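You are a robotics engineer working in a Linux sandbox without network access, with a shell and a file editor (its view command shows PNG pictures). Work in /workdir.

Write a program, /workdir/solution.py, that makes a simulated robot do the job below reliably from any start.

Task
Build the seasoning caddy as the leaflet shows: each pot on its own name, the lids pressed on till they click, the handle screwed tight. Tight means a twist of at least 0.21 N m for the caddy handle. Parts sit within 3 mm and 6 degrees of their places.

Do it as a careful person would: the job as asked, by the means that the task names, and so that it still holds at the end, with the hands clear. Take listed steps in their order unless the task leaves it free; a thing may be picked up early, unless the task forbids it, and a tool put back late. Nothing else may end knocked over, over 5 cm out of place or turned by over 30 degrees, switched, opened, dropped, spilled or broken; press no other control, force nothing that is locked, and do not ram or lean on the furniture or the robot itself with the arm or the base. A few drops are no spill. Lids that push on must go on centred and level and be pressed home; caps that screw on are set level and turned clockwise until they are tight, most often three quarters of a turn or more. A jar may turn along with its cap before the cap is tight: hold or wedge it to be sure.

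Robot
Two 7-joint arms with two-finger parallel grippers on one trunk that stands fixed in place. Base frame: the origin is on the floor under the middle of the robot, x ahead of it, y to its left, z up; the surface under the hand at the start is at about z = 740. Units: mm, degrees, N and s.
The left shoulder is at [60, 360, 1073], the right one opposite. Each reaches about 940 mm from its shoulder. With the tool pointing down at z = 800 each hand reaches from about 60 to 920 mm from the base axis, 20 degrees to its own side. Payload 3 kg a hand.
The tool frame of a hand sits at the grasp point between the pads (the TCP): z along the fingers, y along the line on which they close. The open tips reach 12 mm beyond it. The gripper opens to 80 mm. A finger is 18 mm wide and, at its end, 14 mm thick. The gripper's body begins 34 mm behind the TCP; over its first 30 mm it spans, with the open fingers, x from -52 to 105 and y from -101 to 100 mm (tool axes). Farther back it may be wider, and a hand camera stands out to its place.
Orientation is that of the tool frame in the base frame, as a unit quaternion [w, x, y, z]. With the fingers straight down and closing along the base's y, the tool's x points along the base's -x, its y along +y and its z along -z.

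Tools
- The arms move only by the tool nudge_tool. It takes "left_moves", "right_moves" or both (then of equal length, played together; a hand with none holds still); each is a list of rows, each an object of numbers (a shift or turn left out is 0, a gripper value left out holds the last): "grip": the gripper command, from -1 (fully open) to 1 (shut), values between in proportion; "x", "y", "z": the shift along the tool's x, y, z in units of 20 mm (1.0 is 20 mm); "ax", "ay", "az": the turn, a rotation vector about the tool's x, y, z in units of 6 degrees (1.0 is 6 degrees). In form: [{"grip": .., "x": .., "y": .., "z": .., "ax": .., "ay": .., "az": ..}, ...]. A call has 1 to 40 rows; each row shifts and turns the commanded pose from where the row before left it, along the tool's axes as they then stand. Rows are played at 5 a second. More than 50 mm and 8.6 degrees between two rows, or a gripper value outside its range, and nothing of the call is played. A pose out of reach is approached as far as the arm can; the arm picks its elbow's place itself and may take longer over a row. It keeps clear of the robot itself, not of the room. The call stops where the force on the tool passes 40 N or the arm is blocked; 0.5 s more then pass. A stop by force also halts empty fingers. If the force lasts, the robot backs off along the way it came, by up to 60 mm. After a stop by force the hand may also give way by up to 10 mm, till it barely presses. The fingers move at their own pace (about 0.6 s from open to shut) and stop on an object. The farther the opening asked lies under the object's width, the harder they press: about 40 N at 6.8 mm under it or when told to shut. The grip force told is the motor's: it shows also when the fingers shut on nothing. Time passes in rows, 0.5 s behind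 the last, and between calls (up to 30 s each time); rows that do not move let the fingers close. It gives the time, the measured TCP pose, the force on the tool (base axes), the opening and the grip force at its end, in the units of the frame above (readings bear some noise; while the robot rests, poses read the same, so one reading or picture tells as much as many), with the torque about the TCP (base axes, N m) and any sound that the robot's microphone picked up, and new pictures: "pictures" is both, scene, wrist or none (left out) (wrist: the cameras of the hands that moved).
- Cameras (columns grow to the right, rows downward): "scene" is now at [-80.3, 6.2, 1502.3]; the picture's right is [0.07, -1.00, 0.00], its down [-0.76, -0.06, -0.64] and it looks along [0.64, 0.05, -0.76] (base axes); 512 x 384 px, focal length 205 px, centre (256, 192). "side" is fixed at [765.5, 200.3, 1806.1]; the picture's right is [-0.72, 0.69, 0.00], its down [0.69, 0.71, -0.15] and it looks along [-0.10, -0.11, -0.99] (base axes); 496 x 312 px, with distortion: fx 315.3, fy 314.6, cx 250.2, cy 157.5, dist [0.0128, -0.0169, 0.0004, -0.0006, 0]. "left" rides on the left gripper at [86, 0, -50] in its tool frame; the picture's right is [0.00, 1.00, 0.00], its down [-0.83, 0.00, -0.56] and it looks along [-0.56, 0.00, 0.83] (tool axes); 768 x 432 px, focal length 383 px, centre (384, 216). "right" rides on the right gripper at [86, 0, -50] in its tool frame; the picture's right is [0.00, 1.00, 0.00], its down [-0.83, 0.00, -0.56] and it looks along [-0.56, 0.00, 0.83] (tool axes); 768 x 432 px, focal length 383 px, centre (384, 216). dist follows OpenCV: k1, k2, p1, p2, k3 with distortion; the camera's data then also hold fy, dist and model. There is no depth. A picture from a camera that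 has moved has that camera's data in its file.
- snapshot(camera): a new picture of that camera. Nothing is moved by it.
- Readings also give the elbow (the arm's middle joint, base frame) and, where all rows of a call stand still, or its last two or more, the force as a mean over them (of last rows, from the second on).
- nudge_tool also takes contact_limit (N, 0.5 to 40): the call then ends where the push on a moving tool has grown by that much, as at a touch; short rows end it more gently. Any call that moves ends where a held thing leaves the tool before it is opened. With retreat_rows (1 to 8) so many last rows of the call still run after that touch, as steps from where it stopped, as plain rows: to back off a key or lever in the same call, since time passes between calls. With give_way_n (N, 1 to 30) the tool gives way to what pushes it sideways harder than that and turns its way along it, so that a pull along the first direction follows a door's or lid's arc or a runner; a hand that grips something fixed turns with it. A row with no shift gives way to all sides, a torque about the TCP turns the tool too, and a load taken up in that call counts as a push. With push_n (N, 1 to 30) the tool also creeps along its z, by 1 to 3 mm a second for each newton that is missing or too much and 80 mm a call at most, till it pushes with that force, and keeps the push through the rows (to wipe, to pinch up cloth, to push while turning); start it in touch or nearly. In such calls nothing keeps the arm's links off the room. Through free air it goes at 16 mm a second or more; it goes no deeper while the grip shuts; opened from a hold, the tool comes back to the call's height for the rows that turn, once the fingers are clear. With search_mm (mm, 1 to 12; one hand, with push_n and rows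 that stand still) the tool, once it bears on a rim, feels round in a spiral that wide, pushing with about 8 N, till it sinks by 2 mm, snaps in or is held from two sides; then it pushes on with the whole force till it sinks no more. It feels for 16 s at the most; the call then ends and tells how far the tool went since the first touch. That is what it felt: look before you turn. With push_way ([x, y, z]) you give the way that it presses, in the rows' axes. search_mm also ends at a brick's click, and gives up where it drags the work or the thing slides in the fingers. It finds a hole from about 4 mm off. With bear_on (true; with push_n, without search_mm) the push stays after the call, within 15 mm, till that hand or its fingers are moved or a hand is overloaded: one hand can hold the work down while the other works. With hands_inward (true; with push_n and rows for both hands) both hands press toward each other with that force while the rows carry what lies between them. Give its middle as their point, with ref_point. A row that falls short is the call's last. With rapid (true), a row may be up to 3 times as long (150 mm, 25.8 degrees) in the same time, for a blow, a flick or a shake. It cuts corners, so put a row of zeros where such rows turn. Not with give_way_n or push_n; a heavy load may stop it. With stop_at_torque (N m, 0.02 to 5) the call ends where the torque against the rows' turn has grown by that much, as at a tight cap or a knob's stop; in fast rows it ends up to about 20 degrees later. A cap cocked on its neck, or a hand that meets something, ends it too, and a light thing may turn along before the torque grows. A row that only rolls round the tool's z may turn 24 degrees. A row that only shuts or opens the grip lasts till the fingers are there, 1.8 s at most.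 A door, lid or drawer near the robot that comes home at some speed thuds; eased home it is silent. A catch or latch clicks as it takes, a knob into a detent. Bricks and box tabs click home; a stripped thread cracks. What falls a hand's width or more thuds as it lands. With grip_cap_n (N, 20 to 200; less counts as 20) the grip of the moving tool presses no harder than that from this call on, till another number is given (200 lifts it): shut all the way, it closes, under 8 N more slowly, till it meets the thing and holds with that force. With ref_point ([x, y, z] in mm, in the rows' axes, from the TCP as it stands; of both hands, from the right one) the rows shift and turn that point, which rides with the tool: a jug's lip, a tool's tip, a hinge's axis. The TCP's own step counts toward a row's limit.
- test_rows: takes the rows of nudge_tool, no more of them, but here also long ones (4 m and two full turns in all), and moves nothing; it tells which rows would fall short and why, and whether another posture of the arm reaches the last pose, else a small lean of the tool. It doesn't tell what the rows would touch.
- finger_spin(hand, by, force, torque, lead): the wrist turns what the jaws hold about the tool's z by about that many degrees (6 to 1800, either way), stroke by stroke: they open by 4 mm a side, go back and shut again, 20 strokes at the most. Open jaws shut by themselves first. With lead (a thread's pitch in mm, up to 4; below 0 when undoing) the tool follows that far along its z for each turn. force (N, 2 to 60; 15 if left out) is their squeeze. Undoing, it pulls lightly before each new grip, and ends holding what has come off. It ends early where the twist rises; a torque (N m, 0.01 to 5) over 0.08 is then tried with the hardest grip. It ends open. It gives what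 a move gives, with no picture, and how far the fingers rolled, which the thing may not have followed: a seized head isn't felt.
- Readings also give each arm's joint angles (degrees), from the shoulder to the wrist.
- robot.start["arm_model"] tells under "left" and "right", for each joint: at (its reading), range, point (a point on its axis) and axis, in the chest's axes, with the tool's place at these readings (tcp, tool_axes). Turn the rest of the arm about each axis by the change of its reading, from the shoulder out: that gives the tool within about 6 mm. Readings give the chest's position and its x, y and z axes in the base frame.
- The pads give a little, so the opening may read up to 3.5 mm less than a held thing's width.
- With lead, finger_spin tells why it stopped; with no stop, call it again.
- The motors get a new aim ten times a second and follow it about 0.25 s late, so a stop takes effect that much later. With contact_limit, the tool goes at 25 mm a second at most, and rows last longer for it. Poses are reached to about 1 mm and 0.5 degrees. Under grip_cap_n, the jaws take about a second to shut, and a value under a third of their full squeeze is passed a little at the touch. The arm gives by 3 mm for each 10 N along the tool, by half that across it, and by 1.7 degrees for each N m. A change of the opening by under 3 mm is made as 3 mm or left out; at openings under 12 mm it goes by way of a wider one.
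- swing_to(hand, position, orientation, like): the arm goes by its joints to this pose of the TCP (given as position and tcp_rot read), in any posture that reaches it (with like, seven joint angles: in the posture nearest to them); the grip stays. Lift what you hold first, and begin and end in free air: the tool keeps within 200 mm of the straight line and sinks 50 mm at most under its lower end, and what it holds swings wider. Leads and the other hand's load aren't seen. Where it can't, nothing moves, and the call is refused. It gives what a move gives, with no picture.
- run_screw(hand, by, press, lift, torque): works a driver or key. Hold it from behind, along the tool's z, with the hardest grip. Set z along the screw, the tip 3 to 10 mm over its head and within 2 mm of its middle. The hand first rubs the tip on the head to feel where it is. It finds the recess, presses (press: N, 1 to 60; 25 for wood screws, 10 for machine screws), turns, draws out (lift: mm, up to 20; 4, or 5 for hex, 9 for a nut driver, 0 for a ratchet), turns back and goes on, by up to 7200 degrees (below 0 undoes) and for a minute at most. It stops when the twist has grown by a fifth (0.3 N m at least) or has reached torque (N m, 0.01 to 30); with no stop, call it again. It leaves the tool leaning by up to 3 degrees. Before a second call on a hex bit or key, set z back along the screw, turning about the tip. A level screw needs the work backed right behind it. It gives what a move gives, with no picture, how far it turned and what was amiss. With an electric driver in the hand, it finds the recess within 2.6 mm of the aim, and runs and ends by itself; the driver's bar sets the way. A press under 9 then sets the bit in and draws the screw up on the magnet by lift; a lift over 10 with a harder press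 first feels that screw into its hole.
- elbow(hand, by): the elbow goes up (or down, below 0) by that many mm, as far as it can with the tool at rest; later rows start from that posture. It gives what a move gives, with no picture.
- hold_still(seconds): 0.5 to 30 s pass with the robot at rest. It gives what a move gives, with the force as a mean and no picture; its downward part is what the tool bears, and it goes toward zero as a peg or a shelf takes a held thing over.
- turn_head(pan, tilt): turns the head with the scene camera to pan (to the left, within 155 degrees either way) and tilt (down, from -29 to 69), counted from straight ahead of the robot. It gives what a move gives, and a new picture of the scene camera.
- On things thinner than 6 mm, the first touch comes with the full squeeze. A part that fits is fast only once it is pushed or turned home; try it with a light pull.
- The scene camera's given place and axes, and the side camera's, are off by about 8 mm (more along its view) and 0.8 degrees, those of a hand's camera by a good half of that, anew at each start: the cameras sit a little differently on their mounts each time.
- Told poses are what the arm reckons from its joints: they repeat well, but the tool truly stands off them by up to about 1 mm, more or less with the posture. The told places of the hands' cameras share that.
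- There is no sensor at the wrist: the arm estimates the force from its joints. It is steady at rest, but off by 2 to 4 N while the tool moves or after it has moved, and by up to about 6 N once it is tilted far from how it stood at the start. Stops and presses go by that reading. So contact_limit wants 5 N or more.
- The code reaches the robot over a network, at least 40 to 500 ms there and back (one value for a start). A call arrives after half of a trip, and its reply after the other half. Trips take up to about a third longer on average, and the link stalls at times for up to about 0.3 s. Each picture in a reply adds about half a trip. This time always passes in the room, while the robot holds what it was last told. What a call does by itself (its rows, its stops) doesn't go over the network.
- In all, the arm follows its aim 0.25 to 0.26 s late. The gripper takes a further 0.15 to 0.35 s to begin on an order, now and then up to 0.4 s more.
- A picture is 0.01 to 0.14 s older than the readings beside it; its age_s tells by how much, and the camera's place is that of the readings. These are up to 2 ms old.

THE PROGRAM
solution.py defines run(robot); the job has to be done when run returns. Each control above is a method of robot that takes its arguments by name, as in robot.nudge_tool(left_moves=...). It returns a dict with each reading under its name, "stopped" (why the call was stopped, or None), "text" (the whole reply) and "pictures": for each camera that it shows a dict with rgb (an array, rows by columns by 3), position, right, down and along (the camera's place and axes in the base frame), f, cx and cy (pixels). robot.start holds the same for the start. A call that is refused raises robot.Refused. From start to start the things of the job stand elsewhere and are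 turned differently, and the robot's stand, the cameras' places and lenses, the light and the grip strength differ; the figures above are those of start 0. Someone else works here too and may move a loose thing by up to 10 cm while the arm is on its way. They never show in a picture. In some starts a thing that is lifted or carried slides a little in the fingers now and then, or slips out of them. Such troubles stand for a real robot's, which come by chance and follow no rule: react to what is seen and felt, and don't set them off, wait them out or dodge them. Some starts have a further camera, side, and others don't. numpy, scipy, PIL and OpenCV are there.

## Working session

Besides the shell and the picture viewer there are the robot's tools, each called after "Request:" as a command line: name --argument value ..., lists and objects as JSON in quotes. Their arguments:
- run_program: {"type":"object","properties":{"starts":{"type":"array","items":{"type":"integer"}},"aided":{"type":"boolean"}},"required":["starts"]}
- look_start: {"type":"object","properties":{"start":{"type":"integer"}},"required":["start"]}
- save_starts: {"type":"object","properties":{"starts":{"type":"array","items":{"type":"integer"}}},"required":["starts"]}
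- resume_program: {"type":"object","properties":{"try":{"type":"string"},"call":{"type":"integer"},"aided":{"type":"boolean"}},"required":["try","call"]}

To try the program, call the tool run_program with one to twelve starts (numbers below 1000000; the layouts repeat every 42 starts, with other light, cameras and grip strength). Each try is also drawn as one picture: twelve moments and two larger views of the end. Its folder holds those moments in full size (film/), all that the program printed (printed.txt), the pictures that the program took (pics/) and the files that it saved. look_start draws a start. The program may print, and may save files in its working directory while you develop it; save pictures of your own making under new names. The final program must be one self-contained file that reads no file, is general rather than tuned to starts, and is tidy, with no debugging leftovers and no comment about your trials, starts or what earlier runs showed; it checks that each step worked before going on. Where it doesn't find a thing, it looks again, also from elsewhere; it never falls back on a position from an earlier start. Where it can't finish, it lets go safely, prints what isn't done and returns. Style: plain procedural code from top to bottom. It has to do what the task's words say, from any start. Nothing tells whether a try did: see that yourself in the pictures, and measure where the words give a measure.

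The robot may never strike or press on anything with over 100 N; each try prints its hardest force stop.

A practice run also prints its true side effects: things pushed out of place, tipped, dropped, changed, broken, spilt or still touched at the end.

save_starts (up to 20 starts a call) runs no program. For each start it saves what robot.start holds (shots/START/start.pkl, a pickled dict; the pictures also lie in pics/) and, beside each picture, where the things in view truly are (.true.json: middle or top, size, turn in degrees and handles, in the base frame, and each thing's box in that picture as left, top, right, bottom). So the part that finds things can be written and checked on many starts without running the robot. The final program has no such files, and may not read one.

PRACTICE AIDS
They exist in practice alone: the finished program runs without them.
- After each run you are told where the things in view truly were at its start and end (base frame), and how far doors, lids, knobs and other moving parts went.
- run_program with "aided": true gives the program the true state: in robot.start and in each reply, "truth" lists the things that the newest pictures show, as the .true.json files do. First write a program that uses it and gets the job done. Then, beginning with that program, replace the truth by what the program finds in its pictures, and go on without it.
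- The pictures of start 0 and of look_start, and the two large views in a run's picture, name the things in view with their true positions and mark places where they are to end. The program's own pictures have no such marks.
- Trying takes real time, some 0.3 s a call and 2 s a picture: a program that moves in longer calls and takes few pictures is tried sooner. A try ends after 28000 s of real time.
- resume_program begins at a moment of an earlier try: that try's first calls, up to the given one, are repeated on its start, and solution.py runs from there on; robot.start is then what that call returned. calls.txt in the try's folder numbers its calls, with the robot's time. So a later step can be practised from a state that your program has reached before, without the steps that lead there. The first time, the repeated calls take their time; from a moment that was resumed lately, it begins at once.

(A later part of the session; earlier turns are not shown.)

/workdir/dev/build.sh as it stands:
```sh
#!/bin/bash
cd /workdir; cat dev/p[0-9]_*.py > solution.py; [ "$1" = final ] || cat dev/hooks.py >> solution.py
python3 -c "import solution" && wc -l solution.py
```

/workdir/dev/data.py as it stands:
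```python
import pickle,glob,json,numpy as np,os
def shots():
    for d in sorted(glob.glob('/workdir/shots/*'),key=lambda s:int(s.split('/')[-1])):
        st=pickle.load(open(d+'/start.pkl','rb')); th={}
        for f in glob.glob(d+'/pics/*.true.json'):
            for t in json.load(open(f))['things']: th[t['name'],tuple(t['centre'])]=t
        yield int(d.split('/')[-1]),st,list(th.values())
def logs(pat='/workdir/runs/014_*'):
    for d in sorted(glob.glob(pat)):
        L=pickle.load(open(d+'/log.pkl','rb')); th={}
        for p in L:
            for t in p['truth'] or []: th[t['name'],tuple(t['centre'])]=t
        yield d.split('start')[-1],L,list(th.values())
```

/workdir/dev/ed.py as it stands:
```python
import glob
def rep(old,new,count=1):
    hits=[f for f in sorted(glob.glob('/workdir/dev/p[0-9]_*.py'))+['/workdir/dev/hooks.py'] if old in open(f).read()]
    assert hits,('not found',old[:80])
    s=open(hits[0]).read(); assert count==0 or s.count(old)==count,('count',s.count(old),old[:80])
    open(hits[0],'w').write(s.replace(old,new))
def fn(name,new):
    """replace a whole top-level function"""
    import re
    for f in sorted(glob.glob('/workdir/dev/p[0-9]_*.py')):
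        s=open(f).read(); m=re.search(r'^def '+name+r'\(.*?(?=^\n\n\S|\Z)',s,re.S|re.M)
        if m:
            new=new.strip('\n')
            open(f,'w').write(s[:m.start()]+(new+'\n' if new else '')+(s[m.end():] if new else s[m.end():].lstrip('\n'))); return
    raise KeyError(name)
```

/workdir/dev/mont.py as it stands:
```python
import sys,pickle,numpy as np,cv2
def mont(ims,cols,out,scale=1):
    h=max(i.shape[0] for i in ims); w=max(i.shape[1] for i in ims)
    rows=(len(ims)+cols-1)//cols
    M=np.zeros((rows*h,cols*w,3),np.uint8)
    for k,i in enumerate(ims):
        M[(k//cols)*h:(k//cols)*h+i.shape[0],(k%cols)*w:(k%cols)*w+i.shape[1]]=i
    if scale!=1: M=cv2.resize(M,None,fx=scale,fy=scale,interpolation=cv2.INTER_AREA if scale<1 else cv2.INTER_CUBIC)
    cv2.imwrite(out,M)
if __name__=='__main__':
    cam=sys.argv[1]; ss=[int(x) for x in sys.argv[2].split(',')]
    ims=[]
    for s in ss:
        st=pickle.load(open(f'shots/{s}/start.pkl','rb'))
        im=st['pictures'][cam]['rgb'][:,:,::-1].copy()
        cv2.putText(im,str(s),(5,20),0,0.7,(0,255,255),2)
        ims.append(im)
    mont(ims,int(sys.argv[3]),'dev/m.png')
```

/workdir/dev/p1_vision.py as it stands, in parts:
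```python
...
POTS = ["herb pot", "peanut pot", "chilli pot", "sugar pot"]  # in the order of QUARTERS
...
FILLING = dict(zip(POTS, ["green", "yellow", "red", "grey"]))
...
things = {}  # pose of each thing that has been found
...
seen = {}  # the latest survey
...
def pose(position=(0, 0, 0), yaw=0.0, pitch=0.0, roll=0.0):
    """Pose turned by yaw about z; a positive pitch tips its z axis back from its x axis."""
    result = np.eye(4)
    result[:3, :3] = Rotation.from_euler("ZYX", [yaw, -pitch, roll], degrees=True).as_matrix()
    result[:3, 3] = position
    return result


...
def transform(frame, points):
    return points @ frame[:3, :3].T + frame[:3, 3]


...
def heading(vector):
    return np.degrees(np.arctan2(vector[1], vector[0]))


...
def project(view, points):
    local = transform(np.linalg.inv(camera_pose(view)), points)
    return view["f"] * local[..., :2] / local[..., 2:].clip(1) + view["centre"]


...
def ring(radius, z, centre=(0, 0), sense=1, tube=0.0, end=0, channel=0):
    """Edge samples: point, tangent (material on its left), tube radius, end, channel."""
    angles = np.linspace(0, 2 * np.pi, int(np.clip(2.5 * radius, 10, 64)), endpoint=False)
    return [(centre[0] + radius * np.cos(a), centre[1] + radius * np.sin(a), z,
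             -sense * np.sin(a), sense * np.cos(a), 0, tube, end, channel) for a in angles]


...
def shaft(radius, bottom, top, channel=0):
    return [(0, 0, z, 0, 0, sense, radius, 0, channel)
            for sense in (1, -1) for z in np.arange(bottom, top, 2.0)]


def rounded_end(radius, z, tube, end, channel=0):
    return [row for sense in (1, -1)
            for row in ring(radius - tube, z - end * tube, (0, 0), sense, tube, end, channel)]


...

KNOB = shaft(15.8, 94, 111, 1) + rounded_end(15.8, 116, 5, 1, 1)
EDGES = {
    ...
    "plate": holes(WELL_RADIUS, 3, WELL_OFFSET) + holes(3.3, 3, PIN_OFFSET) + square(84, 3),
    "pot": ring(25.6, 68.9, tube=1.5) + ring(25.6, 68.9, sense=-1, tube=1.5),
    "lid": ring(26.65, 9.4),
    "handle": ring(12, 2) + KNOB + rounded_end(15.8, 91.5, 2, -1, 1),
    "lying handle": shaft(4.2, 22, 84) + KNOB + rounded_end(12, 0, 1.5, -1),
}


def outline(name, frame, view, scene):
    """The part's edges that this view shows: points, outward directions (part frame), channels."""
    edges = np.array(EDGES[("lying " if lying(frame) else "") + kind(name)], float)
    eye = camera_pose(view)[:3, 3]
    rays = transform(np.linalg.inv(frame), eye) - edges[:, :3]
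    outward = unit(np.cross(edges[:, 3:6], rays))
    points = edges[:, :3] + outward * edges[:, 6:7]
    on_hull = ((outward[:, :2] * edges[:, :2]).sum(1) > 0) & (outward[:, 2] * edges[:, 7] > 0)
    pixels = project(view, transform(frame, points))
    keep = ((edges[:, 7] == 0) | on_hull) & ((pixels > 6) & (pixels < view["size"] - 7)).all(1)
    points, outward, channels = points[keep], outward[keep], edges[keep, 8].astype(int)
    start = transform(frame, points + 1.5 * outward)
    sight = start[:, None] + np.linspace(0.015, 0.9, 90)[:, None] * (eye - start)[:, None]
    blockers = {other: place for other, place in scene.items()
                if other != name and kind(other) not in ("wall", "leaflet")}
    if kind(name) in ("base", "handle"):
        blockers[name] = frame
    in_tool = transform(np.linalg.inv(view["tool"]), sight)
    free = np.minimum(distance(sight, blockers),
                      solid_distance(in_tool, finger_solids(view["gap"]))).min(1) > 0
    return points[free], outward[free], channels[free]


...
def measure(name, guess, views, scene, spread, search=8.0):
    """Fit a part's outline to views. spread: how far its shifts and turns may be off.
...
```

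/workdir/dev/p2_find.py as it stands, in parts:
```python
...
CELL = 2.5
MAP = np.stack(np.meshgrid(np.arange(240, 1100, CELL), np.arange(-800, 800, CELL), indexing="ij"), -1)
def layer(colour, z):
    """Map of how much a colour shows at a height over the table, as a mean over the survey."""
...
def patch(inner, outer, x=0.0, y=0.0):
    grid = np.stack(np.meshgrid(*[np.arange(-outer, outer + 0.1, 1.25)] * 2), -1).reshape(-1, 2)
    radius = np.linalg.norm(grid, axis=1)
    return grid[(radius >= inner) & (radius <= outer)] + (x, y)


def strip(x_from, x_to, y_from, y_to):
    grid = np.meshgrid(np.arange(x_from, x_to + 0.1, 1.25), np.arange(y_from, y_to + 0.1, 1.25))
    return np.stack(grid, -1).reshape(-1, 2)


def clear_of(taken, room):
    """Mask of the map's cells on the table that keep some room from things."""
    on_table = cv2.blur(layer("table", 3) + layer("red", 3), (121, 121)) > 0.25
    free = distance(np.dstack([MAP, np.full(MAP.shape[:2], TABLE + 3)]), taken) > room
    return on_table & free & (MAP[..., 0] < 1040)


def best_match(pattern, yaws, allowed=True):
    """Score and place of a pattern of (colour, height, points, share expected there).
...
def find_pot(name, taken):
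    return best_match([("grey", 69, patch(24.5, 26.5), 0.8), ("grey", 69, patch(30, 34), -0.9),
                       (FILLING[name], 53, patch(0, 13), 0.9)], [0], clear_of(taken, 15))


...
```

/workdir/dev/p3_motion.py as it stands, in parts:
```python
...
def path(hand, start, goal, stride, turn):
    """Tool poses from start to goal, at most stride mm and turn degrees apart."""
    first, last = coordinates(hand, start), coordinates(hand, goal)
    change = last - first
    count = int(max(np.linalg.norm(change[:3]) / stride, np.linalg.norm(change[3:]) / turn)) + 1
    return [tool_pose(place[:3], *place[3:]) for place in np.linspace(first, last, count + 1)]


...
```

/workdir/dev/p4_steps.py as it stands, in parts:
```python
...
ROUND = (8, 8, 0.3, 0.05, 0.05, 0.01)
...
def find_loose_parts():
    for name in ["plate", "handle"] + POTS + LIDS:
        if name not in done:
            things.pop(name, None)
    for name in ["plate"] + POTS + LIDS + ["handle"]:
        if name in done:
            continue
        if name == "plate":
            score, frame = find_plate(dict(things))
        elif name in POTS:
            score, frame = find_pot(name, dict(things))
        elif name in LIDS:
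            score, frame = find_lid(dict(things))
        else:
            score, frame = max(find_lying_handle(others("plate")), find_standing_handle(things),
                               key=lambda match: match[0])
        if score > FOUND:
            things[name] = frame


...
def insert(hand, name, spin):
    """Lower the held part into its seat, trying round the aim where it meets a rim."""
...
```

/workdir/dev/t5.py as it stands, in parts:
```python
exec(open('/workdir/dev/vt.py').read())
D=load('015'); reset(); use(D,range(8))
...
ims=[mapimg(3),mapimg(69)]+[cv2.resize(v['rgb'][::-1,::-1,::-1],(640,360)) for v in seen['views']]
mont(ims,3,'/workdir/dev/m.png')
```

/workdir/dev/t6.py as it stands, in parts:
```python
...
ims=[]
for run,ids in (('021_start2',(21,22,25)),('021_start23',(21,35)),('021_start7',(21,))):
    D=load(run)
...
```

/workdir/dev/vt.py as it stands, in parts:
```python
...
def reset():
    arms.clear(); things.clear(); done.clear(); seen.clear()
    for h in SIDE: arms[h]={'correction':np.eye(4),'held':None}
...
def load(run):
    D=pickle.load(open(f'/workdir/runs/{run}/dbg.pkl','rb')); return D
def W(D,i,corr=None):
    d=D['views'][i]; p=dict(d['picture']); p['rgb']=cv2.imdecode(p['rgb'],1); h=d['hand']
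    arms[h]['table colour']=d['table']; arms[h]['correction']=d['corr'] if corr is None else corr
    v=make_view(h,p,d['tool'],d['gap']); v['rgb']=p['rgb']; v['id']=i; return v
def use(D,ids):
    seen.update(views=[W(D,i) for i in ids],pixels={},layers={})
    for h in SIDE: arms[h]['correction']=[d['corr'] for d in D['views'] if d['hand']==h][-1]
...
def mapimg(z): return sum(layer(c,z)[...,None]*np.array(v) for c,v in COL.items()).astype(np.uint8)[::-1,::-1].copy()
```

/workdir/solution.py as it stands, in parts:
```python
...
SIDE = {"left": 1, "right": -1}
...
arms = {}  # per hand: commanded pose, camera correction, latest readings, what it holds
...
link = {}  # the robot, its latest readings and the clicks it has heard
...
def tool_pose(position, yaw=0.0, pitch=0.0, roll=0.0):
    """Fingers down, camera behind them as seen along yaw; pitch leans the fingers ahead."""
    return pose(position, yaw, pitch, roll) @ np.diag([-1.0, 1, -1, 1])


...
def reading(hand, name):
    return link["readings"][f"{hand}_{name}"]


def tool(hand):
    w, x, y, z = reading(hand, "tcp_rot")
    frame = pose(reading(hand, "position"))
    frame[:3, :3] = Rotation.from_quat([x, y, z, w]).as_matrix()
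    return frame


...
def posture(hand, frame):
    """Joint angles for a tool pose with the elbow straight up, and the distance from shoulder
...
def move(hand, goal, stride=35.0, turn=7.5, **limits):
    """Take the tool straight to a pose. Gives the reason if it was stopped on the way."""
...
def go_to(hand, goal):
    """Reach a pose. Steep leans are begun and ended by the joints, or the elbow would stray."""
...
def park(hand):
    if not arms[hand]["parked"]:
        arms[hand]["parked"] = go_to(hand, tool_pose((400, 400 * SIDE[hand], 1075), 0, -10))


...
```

```bash
cd /workdir; cat > dev/x4.py <<'E'

def _run(robot):
    link.update(robot=robot, readings=robot.start, clicks=0)
    for hand in SIDE: arms[hand] = {"aim": tool(hand), "correction": np.eye(4), "held": None, "parked": False}
    hand = 'right'; park('left')
    print(robot.start['arm_model']['right'])
    def show(tag): print(tag, tool(hand)[:3, 3].round(), 'elbow', np.round(reading(hand, 'elbow')), np.round(reading(hand, 'joint angles')), 'want', posture(hand, tool(hand))[0].round())
    for x, y, yaw in ((520, -280, 30), (482, -282, 30), (482, -282, 120), (482, -282, -60), (430, -150, 80), (440, -300, 30), (400, -200, 30), (400, -330, 30)):
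        go_to(hand, tool_pose((x, y, 900), yaw)); 
        move(hand, tool_pose((x, y, 765), yaw), 5); show('low ')
        if reading(hand, 'elbow')[1] < -450: print('near wall')
        move(hand, tool_pose((x, y, 850), yaw), 10)
        go_to(hand, tool_pose((700, -200, 900), 0)); show('away')
E
dev/build.sh; cat dev/x4.py >> solution.py
```

```text
1319 solution.py
```

Request:
run_program --starts '[15]' --aided true

```text
start 15: the program ran to its end; ended at 124 s after 46 calls; force stops 0; side effects: none; picture: runs/027_start15/film.png
truly, at the start (base frame, mm): caddy base middle [784.0, -78.0, 766.0], turned 75.0 degrees; caddy well plate middle [482.0, -283.0, 741.0], turned 73.0 degrees; chilli seasoning pot middle [851.0, 302.0, 775.0], turned -73.0 degrees; sugar seasoning pot middle [671.0, 82.0, 775.0], turned -24.0 degrees; peanut seasoning pot middle [581.0, 87.0, 775.0], turned -4.0 degrees; herb seasoning pot middle [471.0, 95.0, 775.0], turned -133.0 degrees; seasoning pot lid middle [609.0, 357.0, 754.0], turned 98.0 degrees; seasoning pot lid middle [658.0, 203.0, 754.0], turned -101.0 degrees; seasoning pot lid middle [839.0, -257.0, 754.0], turned -77.0 degrees; seasoning pot lid middle [929.0, -376.0, 754.0], turned -104.0 degrees; caddy handle middle [778.0, -413.0, 754.0], turned 24.0 degrees
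truly, at the end (base frame, mm): caddy base middle [784.0, -78.0, 766.0], turned 75.0 degrees; caddy well plate middle [482.0, -283.0, 741.0], turned 73.0 degrees; chilli seasoning pot middle [851.0, 302.0, 775.0], turned -73.0 degrees; sugar seasoning pot middle [671.0, 82.0, 775.0], turned -24.0 degrees; peanut seasoning pot middle [581.0, 87.0, 775.0], turned -4.0 degrees; herb seasoning pot middle [471.0, 95.0, 775.0], turned -133.0 degrees; seasoning pot lid middle [609.0, 357.0, 754.0], turned 98.0 degrees; seasoning pot lid middle [658.0, 203.0, 754.0], turned -101.0 degrees; seasoning pot lid middle [839.0, -257.0, 754.0], turned -77.0 degrees; seasoning pot lid middle [929.0, -376.0, 754.0], turned -104.0 degrees; caddy handle middle [778.0, -413.0, 754.0], turned 24.0 degrees; wooden plate rest middle [703.0, -313.0, 747.0], turned -107.0 degrees; wooden peg stand middle [670.0, -455.0, 751.0], turned -90.0 degrees; caddy leaflet middle [1004.0, -70.0, 873.0], turned -90.0 degrees
], 'axis': [[0.0, 0.0, 1.0], [0.6183, 0.7859, 0.0], [-0.263, 0.2069, 0.9424], [0.6922, 0.7209, 0.0349], [0.5983, -0.5461, -0.5863], [0.6742, 0.7386, 0.0], [-0.0003, 0.0003, -1.0]], 'slides': [False, False, False, False, False, False, False], 'tcp': [360.3, -653.4, -40.2], 'tool_axes': [[-1.0, 0.0002, 0.0003], [0.0002, 1.0, 0.0003], [-0.0003, 0.0003, -1.0]]}
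low  [ 521. -280.  765.] elbow [ 270. -365. 1323.] [ -6.  26.  12. 141. -21.  15.  -5.] want [ 10.  25.   0. 141.   0.  14. -20.]
away [ 700. -200.  900.] elbow [ 294. -339. 1300.] [ -1.  32.  16. 101. -12.  49.  21.] want [ 14.  31.   0. 101.   0.  48.  14.]
low  [ 482. -282.  766.] elbow [ 256. -364. 1334.] [ -6.  22.  12. 147. -24.  12.  -2.] want [ 10.  22.   0. 148.  -1.  10. -19.]
away [ 700. -201.  901.] elbow [ 294. -343. 1300.] [ -2.  32.  18. 101. -13.  49.  22.] want [ 14.  31.   0. 101.   0.  48.  14.]
low  [ 482. -281.  766.] elbow [ 259. -388. 1331.] [-16.  24.  19. 146. -36.  13. -83.] want [  10.   22.    0.  148.   -1.   10. -108.]
away [ 701. -199.  901.] elbow [ 296. -350. 1298.] [ -5.  32.  21. 101. -14.  49.  23.] want [ 14.  31.   0. 101.   0.  48.  14.]
low  [ 482. -282.  766.] elbow [ 254. -353. 1336.] [ -2.  22.   8. 148. -17.  11.  83.] want [ 10.  22.   0. 148.  -0.  10.  71.]
away [ 700. -200.  900.] elbow [ 298. -355. 1297.] [ -7.  33.  23. 101. -16.  50.  24.] want [ 14.  31.   0. 101.   0.  48.  14.]
low  [ 431. -149.  766.] elbow [ 261. -333. 1329.] [ -2.  25.  23. 146. -42.  15. -19.] want [ 29.  21.   0. 149.  -1.  10. -49.]
away [ 700. -201.  900.] elbow [ 299. -361. 1295.] [ -9.  34.  26. 101. -18.  50.  26.] want [ 14.  31.   0. 101.  -0.  48.  14.]
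low  [ 441. -299.  765.] elbow [ 237. -331. 1346.] [ 10.  19.  -0. 156.   2.   5. -22.] want [  9.  19.   0. 156.   1.   5. -22.]
away [ 701. -200.  900.] elbow [ 285. -298. 1301.] [ 16.  31.  -2. 101.   2.  49.  13.] want [ 14.  31.   0. 101.  -0.  49.  14.]
low  [ 400. -200.  764.] elbow [ 222. -291. 1348.] [ 22.  18.   1. 158.  -6.   4.  -0.] want [ 25.  18.   0. 158.  -0.   4.  -4.]
away [ 700. -200.  900.] elbow [ 286. -303. 1302.] [ 14.  31.  -0. 101.   0.  49.  14.] want [ 14.  31.   0. 101.   0.  49.  14.]
low  [ 400. -331.  764.] elbow [ 225. -343. 1354.] [  6.  16.  -1. 163.   1.   1. -26.] want [  3.  16.   0. 163.  -8.   1. -19.]
away [ 701. -200.  901.] elbow [ 285. -301. 1302.] [ 15.  31.  -1. 101.   1.  48.  14.] want [ 14.  31.   0. 101.  -0.  48.  14.]
cpu 0 views 0 time 123.9 done 0 elbow 0 surveys None
```

```bash
cd /workdir
sed -n '/fit_part plate/,$p' runs/023_start20/trace.txt | grep -B3 -A3 "left the tool" | cut -c1-170; cat > /tmp/a.py <<'E'
exec(open('/workdir/dev/vt.py').read())
ims=[]
for r,nm in (('022_start5','chilli'),('022_start5','herb'),('021_start2','peanut'),('021_start36','sugar'),('023_start20','chilli')):
    reset(); D=load(r); n=len(D['views']); k=0
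    for i in range(n-8,n):
        t=[t for t in D['views'][i]['truth'] or [] if nm in t['name']]
        if not t: continue
        v=W(D,i); p=project(v,np.array(t[0]['centre']))
        if not((p>50)&(p<v['size']-50)).all(): continue
        im=cv2.getRectSubPix(v['rgb'][:,:,::-1].copy(),(130,130),tuple(map(float,p))); im=cv2.resize(im,(300,300),interpolation=cv2.INTER_CUBIC)[::-1,::-1].copy()
        cv2.putText(im,f"{r[4:]} {nm} #{i}",(3,14),0,.45,(0,255,255),1); ims.append(im); k+=1
        if k==2: print(t[0]); break
mont(ims,5,'/workdir/dev/m.png')
E
python3 /tmp/a.py
```

```text
   110    measure HELD plate #17 q0.80 step [-0.7 -0.4  0.3  0.3  0.  -0.1] at [ 812.6 -267.4  765.7] tilt 0.2 truth-est [1.4 0.4 0.3] tilt 0
   110   < pick = True
   110   > insert right plate 135
   114      . r 16   [729.6 -65.9 875.2] F [0.3, 0.4, -1.6] M -0.03 gap 14.3 0.0 stopped in row 10 (right hand): the held thing left the tool; the commanded pose is now t
   114   < insert = False
   116     . r 1 -1.0  [730.  -65.9 875.3] F [-1.3, -0.1, -1.4] M -0.03 gap 80.0 0.0  
   118  < fit_part = False
--
   300   < pick = True
   300   > insert left chilli pot 60
   302      . l 3   [846.5 368.9 890.9] F [-0.6, 1.1, -1.2] M -0.16 gap 45.8 0.0  {'heard': 'thud'}
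   303      . l 20   [844.8 367.7 890.5] F [-1.5, 1.1, -1.2] M -0.26 gap 0.0 23.4 stopped in row 1 (left hand): the held thing left the tool; the commanded pose is now th
   303   < insert = False
   304     . l 1 -0.95  [845.  367.7 890.7] F [-1.5, 1.3, -0.9] M -0.27 gap 78.5 0.0  
   306  < fit_part = False
{'name': 'chilli seasoning pot', 'centre': [613.0, 486.0, 767.0], 'size': [54.0, 54.0, 70.0], 'yaw': -51.0, 'tilt': 90, 'foot_top_z': [735.0, 799.0]}
{'name': 'herb seasoning pot', 'centre': [722.0, 489.0, 767.0], 'size': [54.0, 54.0, 70.0], 'yaw': 132.0, 'tilt': 90, 'foot_top_z': [735.0, 799.0]}
{'name': 'peanut seasoning pot', 'centre': [656.0, 309.0, 767.0], 'size': [54.0, 54.0, 70.0], 'yaw': 136.0, 'tilt': 90, 'foot_top_z': [729.0, 805.0]}
{'name': 'sugar seasoning pot', 'centre': [709.0, 255.0, 767.0], 'size': [54.0, 54.0, 70.0], 'yaw': 175.0, 'tilt': 90, 'foot_top_z': [733.0, 801.0]}
{'name': 'chilli seasoning pot', 'centre': [824.0, 462.0, 767.0], 'size': [54.0, 54.0, 70.0], 'yaw': -165.0, 'tilt': 90, 'foot_top_z': [732.0, 802.0]}
```

View /workdir/dev/m.png

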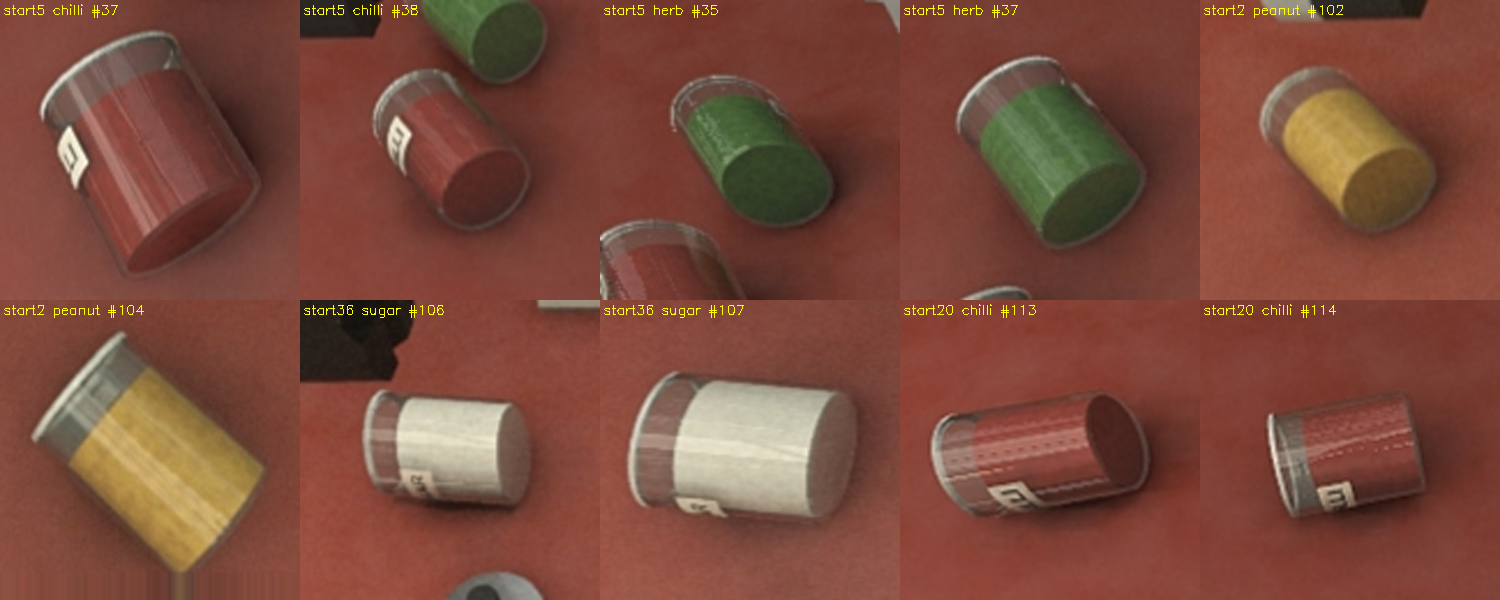

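```bash
cd /workdir; cat > /tmp/a.py <<'E'
exec(open('/workdir/dev/vt.py').read())
def pattern(name):
    flanks=np.vstack([strip(67.5,70,13,20),strip(67.5,70,-20,-13)])
    return [("grey",52,strip(67.5,70,-9,9),0.6),("grey",47,flanks,0.6),("grey",48,strip(77,83,-15,15),-1),("table",48,strip(57,65,-14,14),-0.6),(FILLING[name],42,strip(8,48,-14,14),0.3 if 'chilli' in name else 0.9)]
def parts(pat,T):
    out=[]
    for c,z,P,s in pat:
        q=(P@T[:2,:2].T+T[:2,3]-MAP[0,0])/CELL; out.append(map_coordinates(layer(c,z),q.T,order=1).mean())
    return np.array(out)
for r,nms in (('022_start5',('chilli','herb')),('022_start13',('herb',)),('021_start2',('peanut',)),('021_start36',('sugar',)),('023_start20',('chilli',))):
  for back in (8,16):
    reset(); D=load(r); n=len(D['views']); use(D,range(n-back,n-back+8)); things.update(D['views'][-1]['things'])
    for nm in nms:
        name=nm+' pot'; tr=[t for i in range(n-16,n) for t in D['views'][i]['truth'] or [] if nm in t['name']][-1]; c=np.array(tr['centre'][:2])
        taken={k:v for k,v in things.items() if k in ('base','leaflet','left wall','right wall') or k in D['views'][-1]['done']}
        al=clear_of(taken,0); near=np.linalg.norm(MAP-c,axis=2)<60
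        s,T=best_match(pattern(name),range(0,360,10),al&near); s2,T2=best_match(pattern(name),range(0,360,10),al&~near)
        print(r,nm,'%.2f'%s,parts(pattern(name),T),'err',(T@[35,0,0,1])[:2]-c,round(heading(T[:2,0])),'| else %.2f'%s2,T2[:2,3],parts(pattern(name),T2),'standing %.2f'%find_pot(name,taken)[0])
E
python3 /tmp/a.py
```

```text
022_start5 chilli 0.60 [0.95 0.87 0.   0.16 0.03] err [-1.19 -1.  ] 40 | else 0.76 [920. 650.] [0.98 0.98 0.16 0.   0.09] standing 0.38
022_start5 herb 1.04 [0.96 0.87 0.03 0.13 0.72] err [-2.   -2.19] 50 | else 0.65 [605.  102.5] [0.65 0.78 0.63 0.07 0.33] standing 0.64
022_start5 chilli 0.57 [0.94 0.84 0.03 0.23 0.02] err [-1.19 -1.  ] 40 | else 0.76 [927.5 650. ] [0.97 0.97 0.3  0.   0.1 ] standing 0.38
022_start5 herb 1.07 [0.96 0.81 0.02 0.06 0.76] err [ 0.5  -4.69] 50 | else 0.66 [597.5 112.5] [0.62 0.76 0.59 0.14 0.38] standing 0.61
022_start13 herb 0.83 [0.96 0.87 0.49 0.   0.45] err [-1.31  9.5 ] -140 | else 0.69 [627.5 267.5] [0.97 0.76 0.17 0.   0.22] standing 0.45
022_start13 herb 0.80 [0.95 0.78 0.36 0.   0.42] err [5.11 0.03] -160 | else 0.69 [630. 265.] [0.95 0.76 0.21 0.   0.23] standing 0.45
021_start2 peanut 0.92 [0.94 0.8  0.08 0.17 0.58] err [ 1.5  -2.19] 50 | else 0.70 [477.5 105. ] [0.98 0.83 0.67 0.   0.3 ] standing 0.45
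021_start2 peanut 0.93 [0.94 0.8  0.07 0.19 0.61] err [ 1.5  -2.19] 50 | else 0.70 [477.5 105. ] [0.98 0.78 0.64 0.06 0.32] standing 0.41
021_start36 sugar 1.08 [0.74 0.7  0.05 0.05 0.98] err [-2.92  1.97] 80 | else 1.20 [1022.5 -202.5] [0.97 0.97 0.   0.   0.97] standing 0.79
021_start36 sugar 1.14 [0.93 0.89 0.07 0.05 0.98] err [-1.5 -2.5] 90 | else 1.19 [ 780.  -607.5] [0.94 0.96 0.   0.   0.94] standing 0.77
023_start20 chilli 0.57 [0.94 0.82 0.   0.13 0.01] err [-4.   -1.69] 120 | else 0.84 [917.5 650. ] [0.97 0.97 0.21 0.   0.13] standing 0.33
023_start20 chilli 0.58 [0.94 0.88 0.01 0.14 0.01] err [-3.47 -1.61] 110 | else 0.83 [927.5 652.5] [0.97 0.97 0.25 0.   0.13] standing 0.38
```

```bash
cd /workdir; for r in 021_start7 021_start23 023_start23 023_start0 023_start29 023_start20; do grep -B1 "< sits_in_place" runs/$r/trace.txt | grep measure | awk '{$1="";$2=""; print}' | cut -c1-140; done | sort | awk '{print}' | cut -c1-130
```

```text
  chilli pot #35 q0.95 step [ 1.2 0.8 -0.2 0.1 -0.1 0. ] at [672.1 49.3 781.8] tilt 0.2 truth-est [-0.1 1.7 0.2] tilt 0
  chilli pot #36 q0.88 step [ 0.3 0.6 0.4 0.1 -0.2 -0. ] at [757.8 78.3 782.4] tilt 0.2 truth-est [-1.8 0.7 -0.4] tilt 0
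  chilli pot #37 q0.98 step [-0.2 0.1 0. 0.1 -0.1 -0. ] at [519.4 -10.5 782. ] tilt 0.1 truth-est [ 0.6 -0.5 -0. ] tilt 0
  chilli pot #39 q0.88 step [ 0.1 0.2 0. 0.1 -0.2 0. ] at [757.4 78.6 782. ] tilt 0.3 truth-est [-2.4 0.4 -0. ] tilt 0
  chilli pot #42 q0.80 step [-0.3 0.4 1.1 -0.1 -0.4 0. ] at [689.3 149.9 783.1] tilt 0.4 truth-est [-0.3 -1.9 -1.1] tilt 0
  handle #129 q0.75 step [-0.3 -0.2 1.2 -0.3 0.5 -0. ] at [480.7 32.6 838.7] tilt 0.5 truth-est [-1.7 -0.6 2.3] tilt 0
  handle #67 q0.73 step [-0.1 1.1 -3.3 0.4 -0.1 -0. ] at [722.9 16.7 834.2] tilt 0.4 truth-est [-0.9 1.3 2.8] tilt 0
  handle #69 q0.76 step [-0.2 0.7 0.1 0.7 -0.3 -0. ] at [803.7 41. 837.6] tilt 0.7 truth-est [-1.7 0. 1.4] tilt 0
  handle #84 q0.78 step [ 0.4 -0.8 2.4 -0.3 -0.4 -0. ] at [722.1 199.8 839.9] tilt 0.5 truth-est [-0.1 -1.8 1.1] tilt 0
  herb pot #23 q0.67 step [-0.4 0.5 1.1 -0.1 0. -0. ] at [849.5 3.6 783.1] tilt 0.1 truth-est [-1.5 0.4 -1.1] tilt 0
  herb pot #23 q0.88 step [ 1.3 1.4 -0.2 0. -0. 0. ] at [772. -16.9 781.8] tilt 0.0 truth-est [-1. 1.9 0.2] tilt 0
  herb pot #26 q0.65 step [-1.2 0.7 1.3 0. 0. 0. ] at [850.3 4.7 783.3] tilt 0.0 truth-est [-2.3 0.3 -1.3] tilt 0
  herb pot #28 q0.95 step [ 0.3 0.7 0.8 -0.3 -0.2 0. ] at [753.1 251.5 782.8] tilt 0.4 truth-est [-0.1 -1.5 -0.8] tilt 0
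  herb pot #37 q0.94 step [-0.8 0.6 0.3 -0. 0.1 -0. ] at [710.8 40.1 782.3] tilt 0.1 truth-est [ 1.2 -0.1 -0.3] tilt 0
  herb pot #49 q0.92 step [ 0.8 0.1 0.1 0. 0. -0. ] at [435.2 75.1 782.1] tilt 0.0 truth-est [ 0.8 -0.1 -0.1] tilt 0
  lid 1 #39 q0.92 step [ 0.3 1.6 -0.5 0.2 -0.1 -0. ] at [772.4 -13.8 823.5] tilt 0.2 truth-est [-0.4 -1.2 0.5] tilt 0
  lid 1 #40 q0.56 step [ 0.1 -0.1 -2.3 0. 0. 0. ] at [849.7 3.1 821.7] tilt 0.0 truth-est [-0.7 -0.1 2.3] tilt 0
  lid 1 #43 q0.59 step [-0.1 -0.1 -3.2 -0. 0. 0. ] at [849.9 3.1 820.8] tilt 0.0 truth-est [-0.9 -0.1 3.2] tilt 0
  lid 1 #54 q0.75 step [ 1.1 0.4 -1.4 -0.2 -0.3 -0. ] at [755.2 251.1 822.6] tilt 0.3 truth-est [-1.2 -1.1 1.4] tilt 0
  lid 1 #65 q0.64 step [-1.1 -1.5 -1.4 -0.3 0.2 -0. ] at [440.3 74. 822.6] tilt 0.3 truth-est [-3.3 -0. 1.4] tilt 0
  lid 2 #43 q0.78 step [ 1. 0. -1.3 0.3 -0.2 -0. ] at [755.1 66.4 822.7] tilt 0.4 truth-est [-1.1 1.6 1.3] tilt 0
  lid 2 #44 q0.83 step [ 1.4 1.2 -0.8 0.3 -0.3 -0. ] at [843. 85.3 823.2] tilt 0.4 truth-est [-3. 0.7 0.8] tilt 0
  lid 2 #47 q0.81 step [ 1. 0.4 -0.8 0.3 -0.3 -0. ] at [842. 86.2 823.2] tilt 0.4 truth-est [-3. 0.8 0.8] tilt 0
  lid 2 #61 q0.80 step [-0.6 -1. -1. -0.2 0.1 0. ] at [439.1 -10.6 823. ] tilt 0.2 truth-est [-2.1 -0.4 1. ] tilt 0
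  lid 2 #62 q0.64 step [ 0.1 0.1 -1.2 -0.1 0. -0. ] at [670.7 230.4 822.8] tilt 0.1 truth-est [1.3 0.6 1.2] tilt 0
  lid 3 #51 q0.88 step [ 0. 1.9 -1. 0.3 -0. -0. ] at [673.1 51.8 823. ] tilt 0.3 truth-est [-0.1 -0.8 1. ] tilt 0
  lid 3 #52 q0.89 step [-0.1 1.9 -0.5 0.1 -0.1 0. ] at [758.2 80.3 823.5] tilt 0.2 truth-est [-1.2 -1.3 0.5] tilt 0
  lid 3 #53 q0.75 step [ 2.9 3. 4.8 -0.4 0.6 0. ] at [519.7 -6.4 828.8] tilt 0.7 truth-est [ 1.3 -3.6 -4.8] tilt 0
  lid 3 #55 q0.89 step [-1.3 1.7 -1. 0.2 -0.1 0. ] at [758.3 81.3 823. ] tilt 0.3 truth-est [-2.3 -1.3 1. ] tilt 0
  lid 3 #58 q0.77 step [ 1.2 1.6 -1.8 -0.2 -0.3 0. ] at [690.7 149.8 822.2] tilt 0.3 truth-est [-0.7 -0.8 1.8] tilt 0
  lid 4 #47 q0.78 step [ 0.7 -0.4 -0.8 0.1 -0.3 -0. ] at [687.3 -33.2 823.2] tilt 0.3 truth-est [-0.3 1.2 0.8] tilt 0
  lid 4 #48 q0.77 step [-0.7 2.3 -1.8 0.4 0. -0. ] at [766.9 -3.3 822.2] tilt 0.4 truth-est [-1.9 -0.7 1.8] tilt 0
  lid 4 #50 q0.91 step [ 0.1 -0.8 -0.4 -0.3 0. -0. ] at [771.9 167.8 823.6] tilt 0.3 truth-est [-0.9 -1.8 0.4] tilt 0
  lid 4 #51 q0.77 step [-1.2 2.2 -2.1 0.4 0.1 0. ] at [767. -3. 821.9] tilt 0.5 truth-est [-2. -1. 2.1] tilt 0
  lid 4 #57 q0.98 step [ 1.9 -1. -1.3 0.1 0. 0. ] at [521. 76.7 822.7] tilt 0.1 truth-est [ 0. -1.7 1.3] tilt 0
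  peanut pot #27 q0.62 step [ 0.7 -0.2 0.6 -0.1 -0.1 0. ] at [840.9 85.5 782.6] tilt 0.1 truth-est [-1.9 0.5 -0.6] tilt 0
  peanut pot #27 q0.98 step [ 1.1 0.1 0.2 0.2 -0.1 0. ] at [754.7 65.9 782.2] tilt 0.3 truth-est [ 0.3 1.1 -0.2] tilt 0
  peanut pot #30 q0.60 step [ 0.1 -0.1 0. 0. -0.1 0. ] at [841.1 87.1 782. ] tilt 0.1 truth-est [-2.1 0.9 -0. ] tilt 0
  peanut pot #33 q0.92 step [-0.8 0.2 0.5 -0.2 0.1 0. ] at [710.4 124.1 782.5] tilt 0.2 truth-est [ 1.6 -0.1 -0.5] tilt 0
  peanut pot #45 q0.92 step [ 0. -0.5 0.4 -0.3 0.2 -0. ] at [438.3 -9.6 782.4] tilt 0.3 truth-est [-2.3 -0.4 -0.4] tilt 0
  peanut pot #46 q0.98 step [-0.2 0.1 0.7 -0.2 -0.3 -0. ] at [669.9 232.2 782.7] tilt 0.4 truth-est [ 0.1 -1.2 -0.7] tilt 0
  plate #19 q0.93 step [ 0.2 -0.1 -0.3 -0. -0.2 -0.1] at [802.6 41.4 777.2] tilt 0.2 truth-est [-2.6 0.6 -0.2] tilt 0
  plate #19 q0.93 step [-0.2 0.1 -0.5 -0.1 -0.2 -0.1] at [802.7 41.1 777. ] tilt 0.2 truth-est [-1.7 0.9 -0. ] tilt 0
  plate #19 q0.95 step [-2.4 -1.2 -0.7 -0.1 0. -0.2] at [721.4 199. 776.8] tilt 0.1 truth-est [-0.4 -2. 0.2] tilt 0
  plate #19 q0.98 step [-0.2 0. -0.6 -0.1 0.1 0.3] at [720.2 19.5 776.9] tilt 0.1 truth-est [ 0.8 -0.5 0.1] tilt 0
  plate #29 q0.96 step [-0.9 -0.7 -0.5 0. 0.1 -0. ] at [668.2 80.3 777. ] tilt 0.1 truth-est [ 0.8 0.7 -0. ] tilt 0
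  plate #33 q0.97 step [-0.5 -0.3 -0.7 -0. 0. -0.1] at [478.2 32.4 776.8] tilt 0.0 truth-est [ 0.8 -0.4 0.2] tilt 0
  sugar pot #23 q0.91 step [ 0.2 1. 0.4 0.1 0.2 -0. ] at [771.9 168.3 782.4] tilt 0.2 truth-est [ 0.1 -1.3 -0.4] tilt 0
  sugar pot #31 q0.77 step [ 0.3 -0.8 0.1 0. -0.1 -0. ] at [686.3 -31.5 782.1] tilt 0.1 truth-est [-0.3 -0.5 -0.1] tilt 0
  sugar pot #32 q0.59 step [-0.2 1. 1.4 0.1 -0.2 -0. ] at [766.6 -5.2 783.4] tilt 0.2 truth-est [-2.6 0.2 -1.4] tilt 0
  sugar pot #35 q0.59 step [-0.5 0.4 1.5 0.2 -0.1 -0. ] at [765.9 -5.1 783.5] tilt 0.2 truth-est [-1.9 1.1 -1.5] tilt 0
  sugar pot #41 q0.94 step [ 1. 0.5 -0. -0. -0.2 0. ] at [521.7 76.5 782. ] tilt 0.2 truth-est [-1.7 -1.5 0. ] tilt 0
  sugar pot #67 q0.84 step [-0.8 0.4 0.1 -0.1 -0.1 -0. ] at [626.6 39.7 782.1] tilt 0.1 truth-est [ 1.4 -0.7 -0.1] tilt 0
```

```bash
cd /workdir/dev; cat > /tmp/e.py <<'E'
import sys; sys.path.insert(0,'/workdir/dev')
from ed import *
rep('''    "lying handle": shaft(4.2, 22, 84) + KNOB + rounded_end(12, 0, 1.5, -1),
}''','''    "lying handle": shaft(4.2, 22, 84) + KNOB + rounded_end(12, 0, 1.5, -1),
    "lying pot": RIM,
}''')
rep('''    "pot": ring(25.6, 68.9, tube=1.5) + ring(25.6, 68.9, sense=-1, tube=1.5),
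''','''    "pot": RIM,
''')
rep('''KNOB = shaft(''','''RIM = ring(25.6, 68.9, tube=1.5) + ring(25.6, 68.9, sense=-1, tube=1.5)
KNOB = shaft(''')
rep('''    points, outward, channels = points[keep]''','''    if name in POTS:
        keep &= points @ frame[2, :3] > 0  # of a lying pot's rim, only the upper half is clear
    points, outward, channels = points[keep]''')
fn('find_pot','''
def find_standing_pot(name, taken):
    return best_match([("grey", 69, patch(24.5, 26.5), 0.8), ("grey", 69, patch(30, 34), -0.9),
                       (FILLING[name], 53, patch(0, 13), 0.9)], [0], clear_of(taken, 15))


def find_lying_pot(name, taken):
    """Seen through the pot's wall, the red filling has the colour of the table."""
    filling = "table" if FILLING[name] == "red" else FILLING[name]
    beside = np.vstack([strip(45, 69, 38, 44), strip(45, 69, -44, -38)])
    score, frame = best_match([("grey", 48, strip(58, 69, -16, 16), 0.9), ("grey", 27, beside, -1),
                               ("grey", 48, strip(77, 83, -15, 15), -1),
                               ("grey", 40, strip(-20, -12, -15, 15), -1),
                               (filling, 42, strip(8, 48, -14, 14), 0.8)],
                              range(0, 360, 10), clear_of(taken, -20))
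    return score, frame @ pose((0, 0, 27), pitch=-90)
''')
E
python3 /tmp/e.py; cat > /tmp/a.py <<'E'
exec(open('/workdir/dev/vt.py').read())
LY=(0.5, 8, 8, 6, 0.05, 0.01); ims=[]
for r,nms in (('022_start5',('chilli','herb')),('022_start13',('herb',)),('021_start2',('peanut',)),('021_start36',('sugar',)),('023_start20',('chilli',))):
  for back in (8,16):
    reset(); D=load(r); n=len(D['views']); use(D,range(n-back,n-back+8)); things.update(D['views'][-1]['things'])
    for nm in nms:
        name=nm+' pot'; tr=[t for i in range(n-16,n) for t in D['views'][i]['truth'] or [] if nm in t['name']][-1]; c=np.array(tr['centre'])
        taken={k:v for k,v in things.items() if k in ('base','leaflet','left wall','right wall') or k in D['views'][-1]['done']}
        t0=time.time(); s,T=find_lying_pot(name,taken); t1=time.time()-t0; out=f'{r} {nm} {s:.2f} {t1:.1f}s'
        for G in (T,T@pose((0,0,70),roll=180)):
            F,q=measure(name,G,seen['views'],taken,LY); out+=f' | q{q:.2f} {transform(F,np.array([0,0,35]))-c} h{heading(F[:2,2]):.0f}'
        s,T=find_standing_pot(name,taken); F,q=measure(name,T,seen['views'],taken,ROUND)
        print(out,f'|| standing {s:.2f} q{q:.2f}',T[:2,3])
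for r in ('023_start0','023_start9','023_start15','023_start20','023_start23','023_start29'):
    reset(); D=load(r); use(D,range(8)); things.update(D['views'][16]['things']); o=[]
    for name in POTS:
        taken={k:v for k,v in things.items() if k in ('base','leaflet','plate')}
        s,T=find_standing_pot(name,taken); F,q=measure(name,T,seen['views'],taken,ROUND); o.append(f'{s:.2f}/{q:.2f}')
    print(r,o)
E
python3 /tmp/a.py
```

```text
022_start5 chilli 0.98 2.0s | q0.88 [52.39 42.75 -0.77] h-140 | q0.07 [32.12 39.5  -0.05] h40 || standing 0.38 q1.00 [462.5 327.5]
022_start5 herb 0.90 1.6s | q0.83 [ 0.78 -1.87 -0.79] h45 | q0.11 [ 4.67  7.29 -0.02] h-110 || standing 0.64 q0.19 [717.5 485. ]
022_start5 chilli 0.96 2.0s | q0.87 [-0.18 -0.2  -0.6 ] h40 | q0.73 [-0.27 -1.29 -0.67] h-142 || standing 0.38 q1.00 [462.5 327.5]
022_start5 herb 0.93 1.6s | q0.74 [-0.26 -0.76 -0.74] h42 | q0.13 [8.97 8.44 0.04] h-119 || standing 0.61 q0.16 [717.5 490. ]
022_start13 herb 0.72 2.0s | q0.14 [ 9.9   8.81 -0.11] h-115 | q0.24 [-0.91 -3.31 -0.24] h50 || standing 0.45 q0.17 [687.5 312.5]
022_start13 herb 0.69 2.1s | q0.17 [28.57  5.01 -0.07] h-119 | q0.22 [-2.65 -1.31 -0.06] h50 || standing 0.45 q0.19 [650. 275.]
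021_start2 peanut 0.83 2.1s | q0.84 [-0.08  0.19  0.11] h46 | q0.63 [ 0.65  0.62 -0.09] h-134 || standing 0.45 q0.14 [660. 305.]
021_start2 peanut 0.85 2.1s | q0.81 [-0.04  0.28  0.33] h46 | q0.65 [ 1.4   0.04 -0.26] h-135 || standing 0.41 q0.15 [662.5 300. ]
021_start36 sugar 0.94 2.1s | q0.67 [1.2  0.5  0.38] h90 | q0.26 [-12.03   7.69  -0.11] h-72 || standing 0.79 q0.17 [700. 255.]
021_start36 sugar 0.95 2.0s | q0.22 [ 9.66 -5.09 -0.18] h111 | q0.13 [7.78 3.58 0.  ] h-79 || standing 0.77 q0.18 [702.5 252.5]
023_start20 chilli 0.96 2.0s | q0.82 [-2.61 -0.15 -0.45] h107 | q0.64 [-2.53  0.38  0.  ] h-75 || standing 0.33 q0.13 [892.5 662.5]
023_start20 chilli 0.96 2.0s | q0.86 [-1.78  0.29 -0.28] h105 | q0.67 [-2.4   0.62  0.32] h-77 || standing 0.38 q0.21 [960.  652.5]
023_start0 ['0.92/1.00', '1.05/0.97', '0.97/1.00', '0.94/0.97']
023_start9 ['0.93/1.00', '1.01/1.00', '0.92/1.00', '0.83/0.95']
023_start15 ['1.08/0.99', '1.01/1.00', '0.80/1.00', '0.93/0.98']
023_start20 ['1.01/0.96', '1.02/0.99', '0.86/0.99', '0.84/0.97']
023_start23 ['0.99/0.89', '0.93/1.00', '0.94/0.92', '0.92/0.88']
023_start29 ['0.90/0.79', '1.04/0.80', '0.91/0.76', '0.91/0.92']
```

```bash
cd /workdir/dev; cat > /tmp/a.py <<'E'
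exec(open('/workdir/dev/vt.py').read())
ims=[]
for r,nm in (('022_start13','herb'),('021_start36','sugar')):
    reset(); D=load(r); n=len(D['views']); k=0
    for i in range(n-16,n):
        t=[t for t in D['views'][i]['truth'] or [] if nm in t['name']]
        if not t: continue
        v=W(D,i); p=project(v,np.array(t[0]['centre'])); c=t[0]['centre']
        if not((p>30)&(p<v['size']-30)).all(): continue
        im=cv2.getRectSubPix(v['rgb'][:,:,::-1].copy(),(150,150),tuple(map(float,p))); im=cv2.resize(im,(300,300),interpolation=cv2.INTER_CUBIC)[::-1,::-1].copy()
        cv2.putText(im,f"{r[4:]} {nm} #{i}",(3,14),0,.45,(0,255,255),1); ims.append(im); k+=1
        if k==3: break
    use(D,range(n-16,n-8)); a,b=np.rint((np.array(c[:2])-MAP[0,0])/CELL).astype(int)
    for z in (27,48): ims.append(cv2.resize(mapimg(z)[::-1,::-1][a-30:a+30,b-30:b+30][::-1,::-1],(300,300),interpolation=cv2.INTER_NEAREST))
mont(ims,5,'/workdir/dev/m.png')
E
python3 /tmp/a.py
```

```text
(no output)
```

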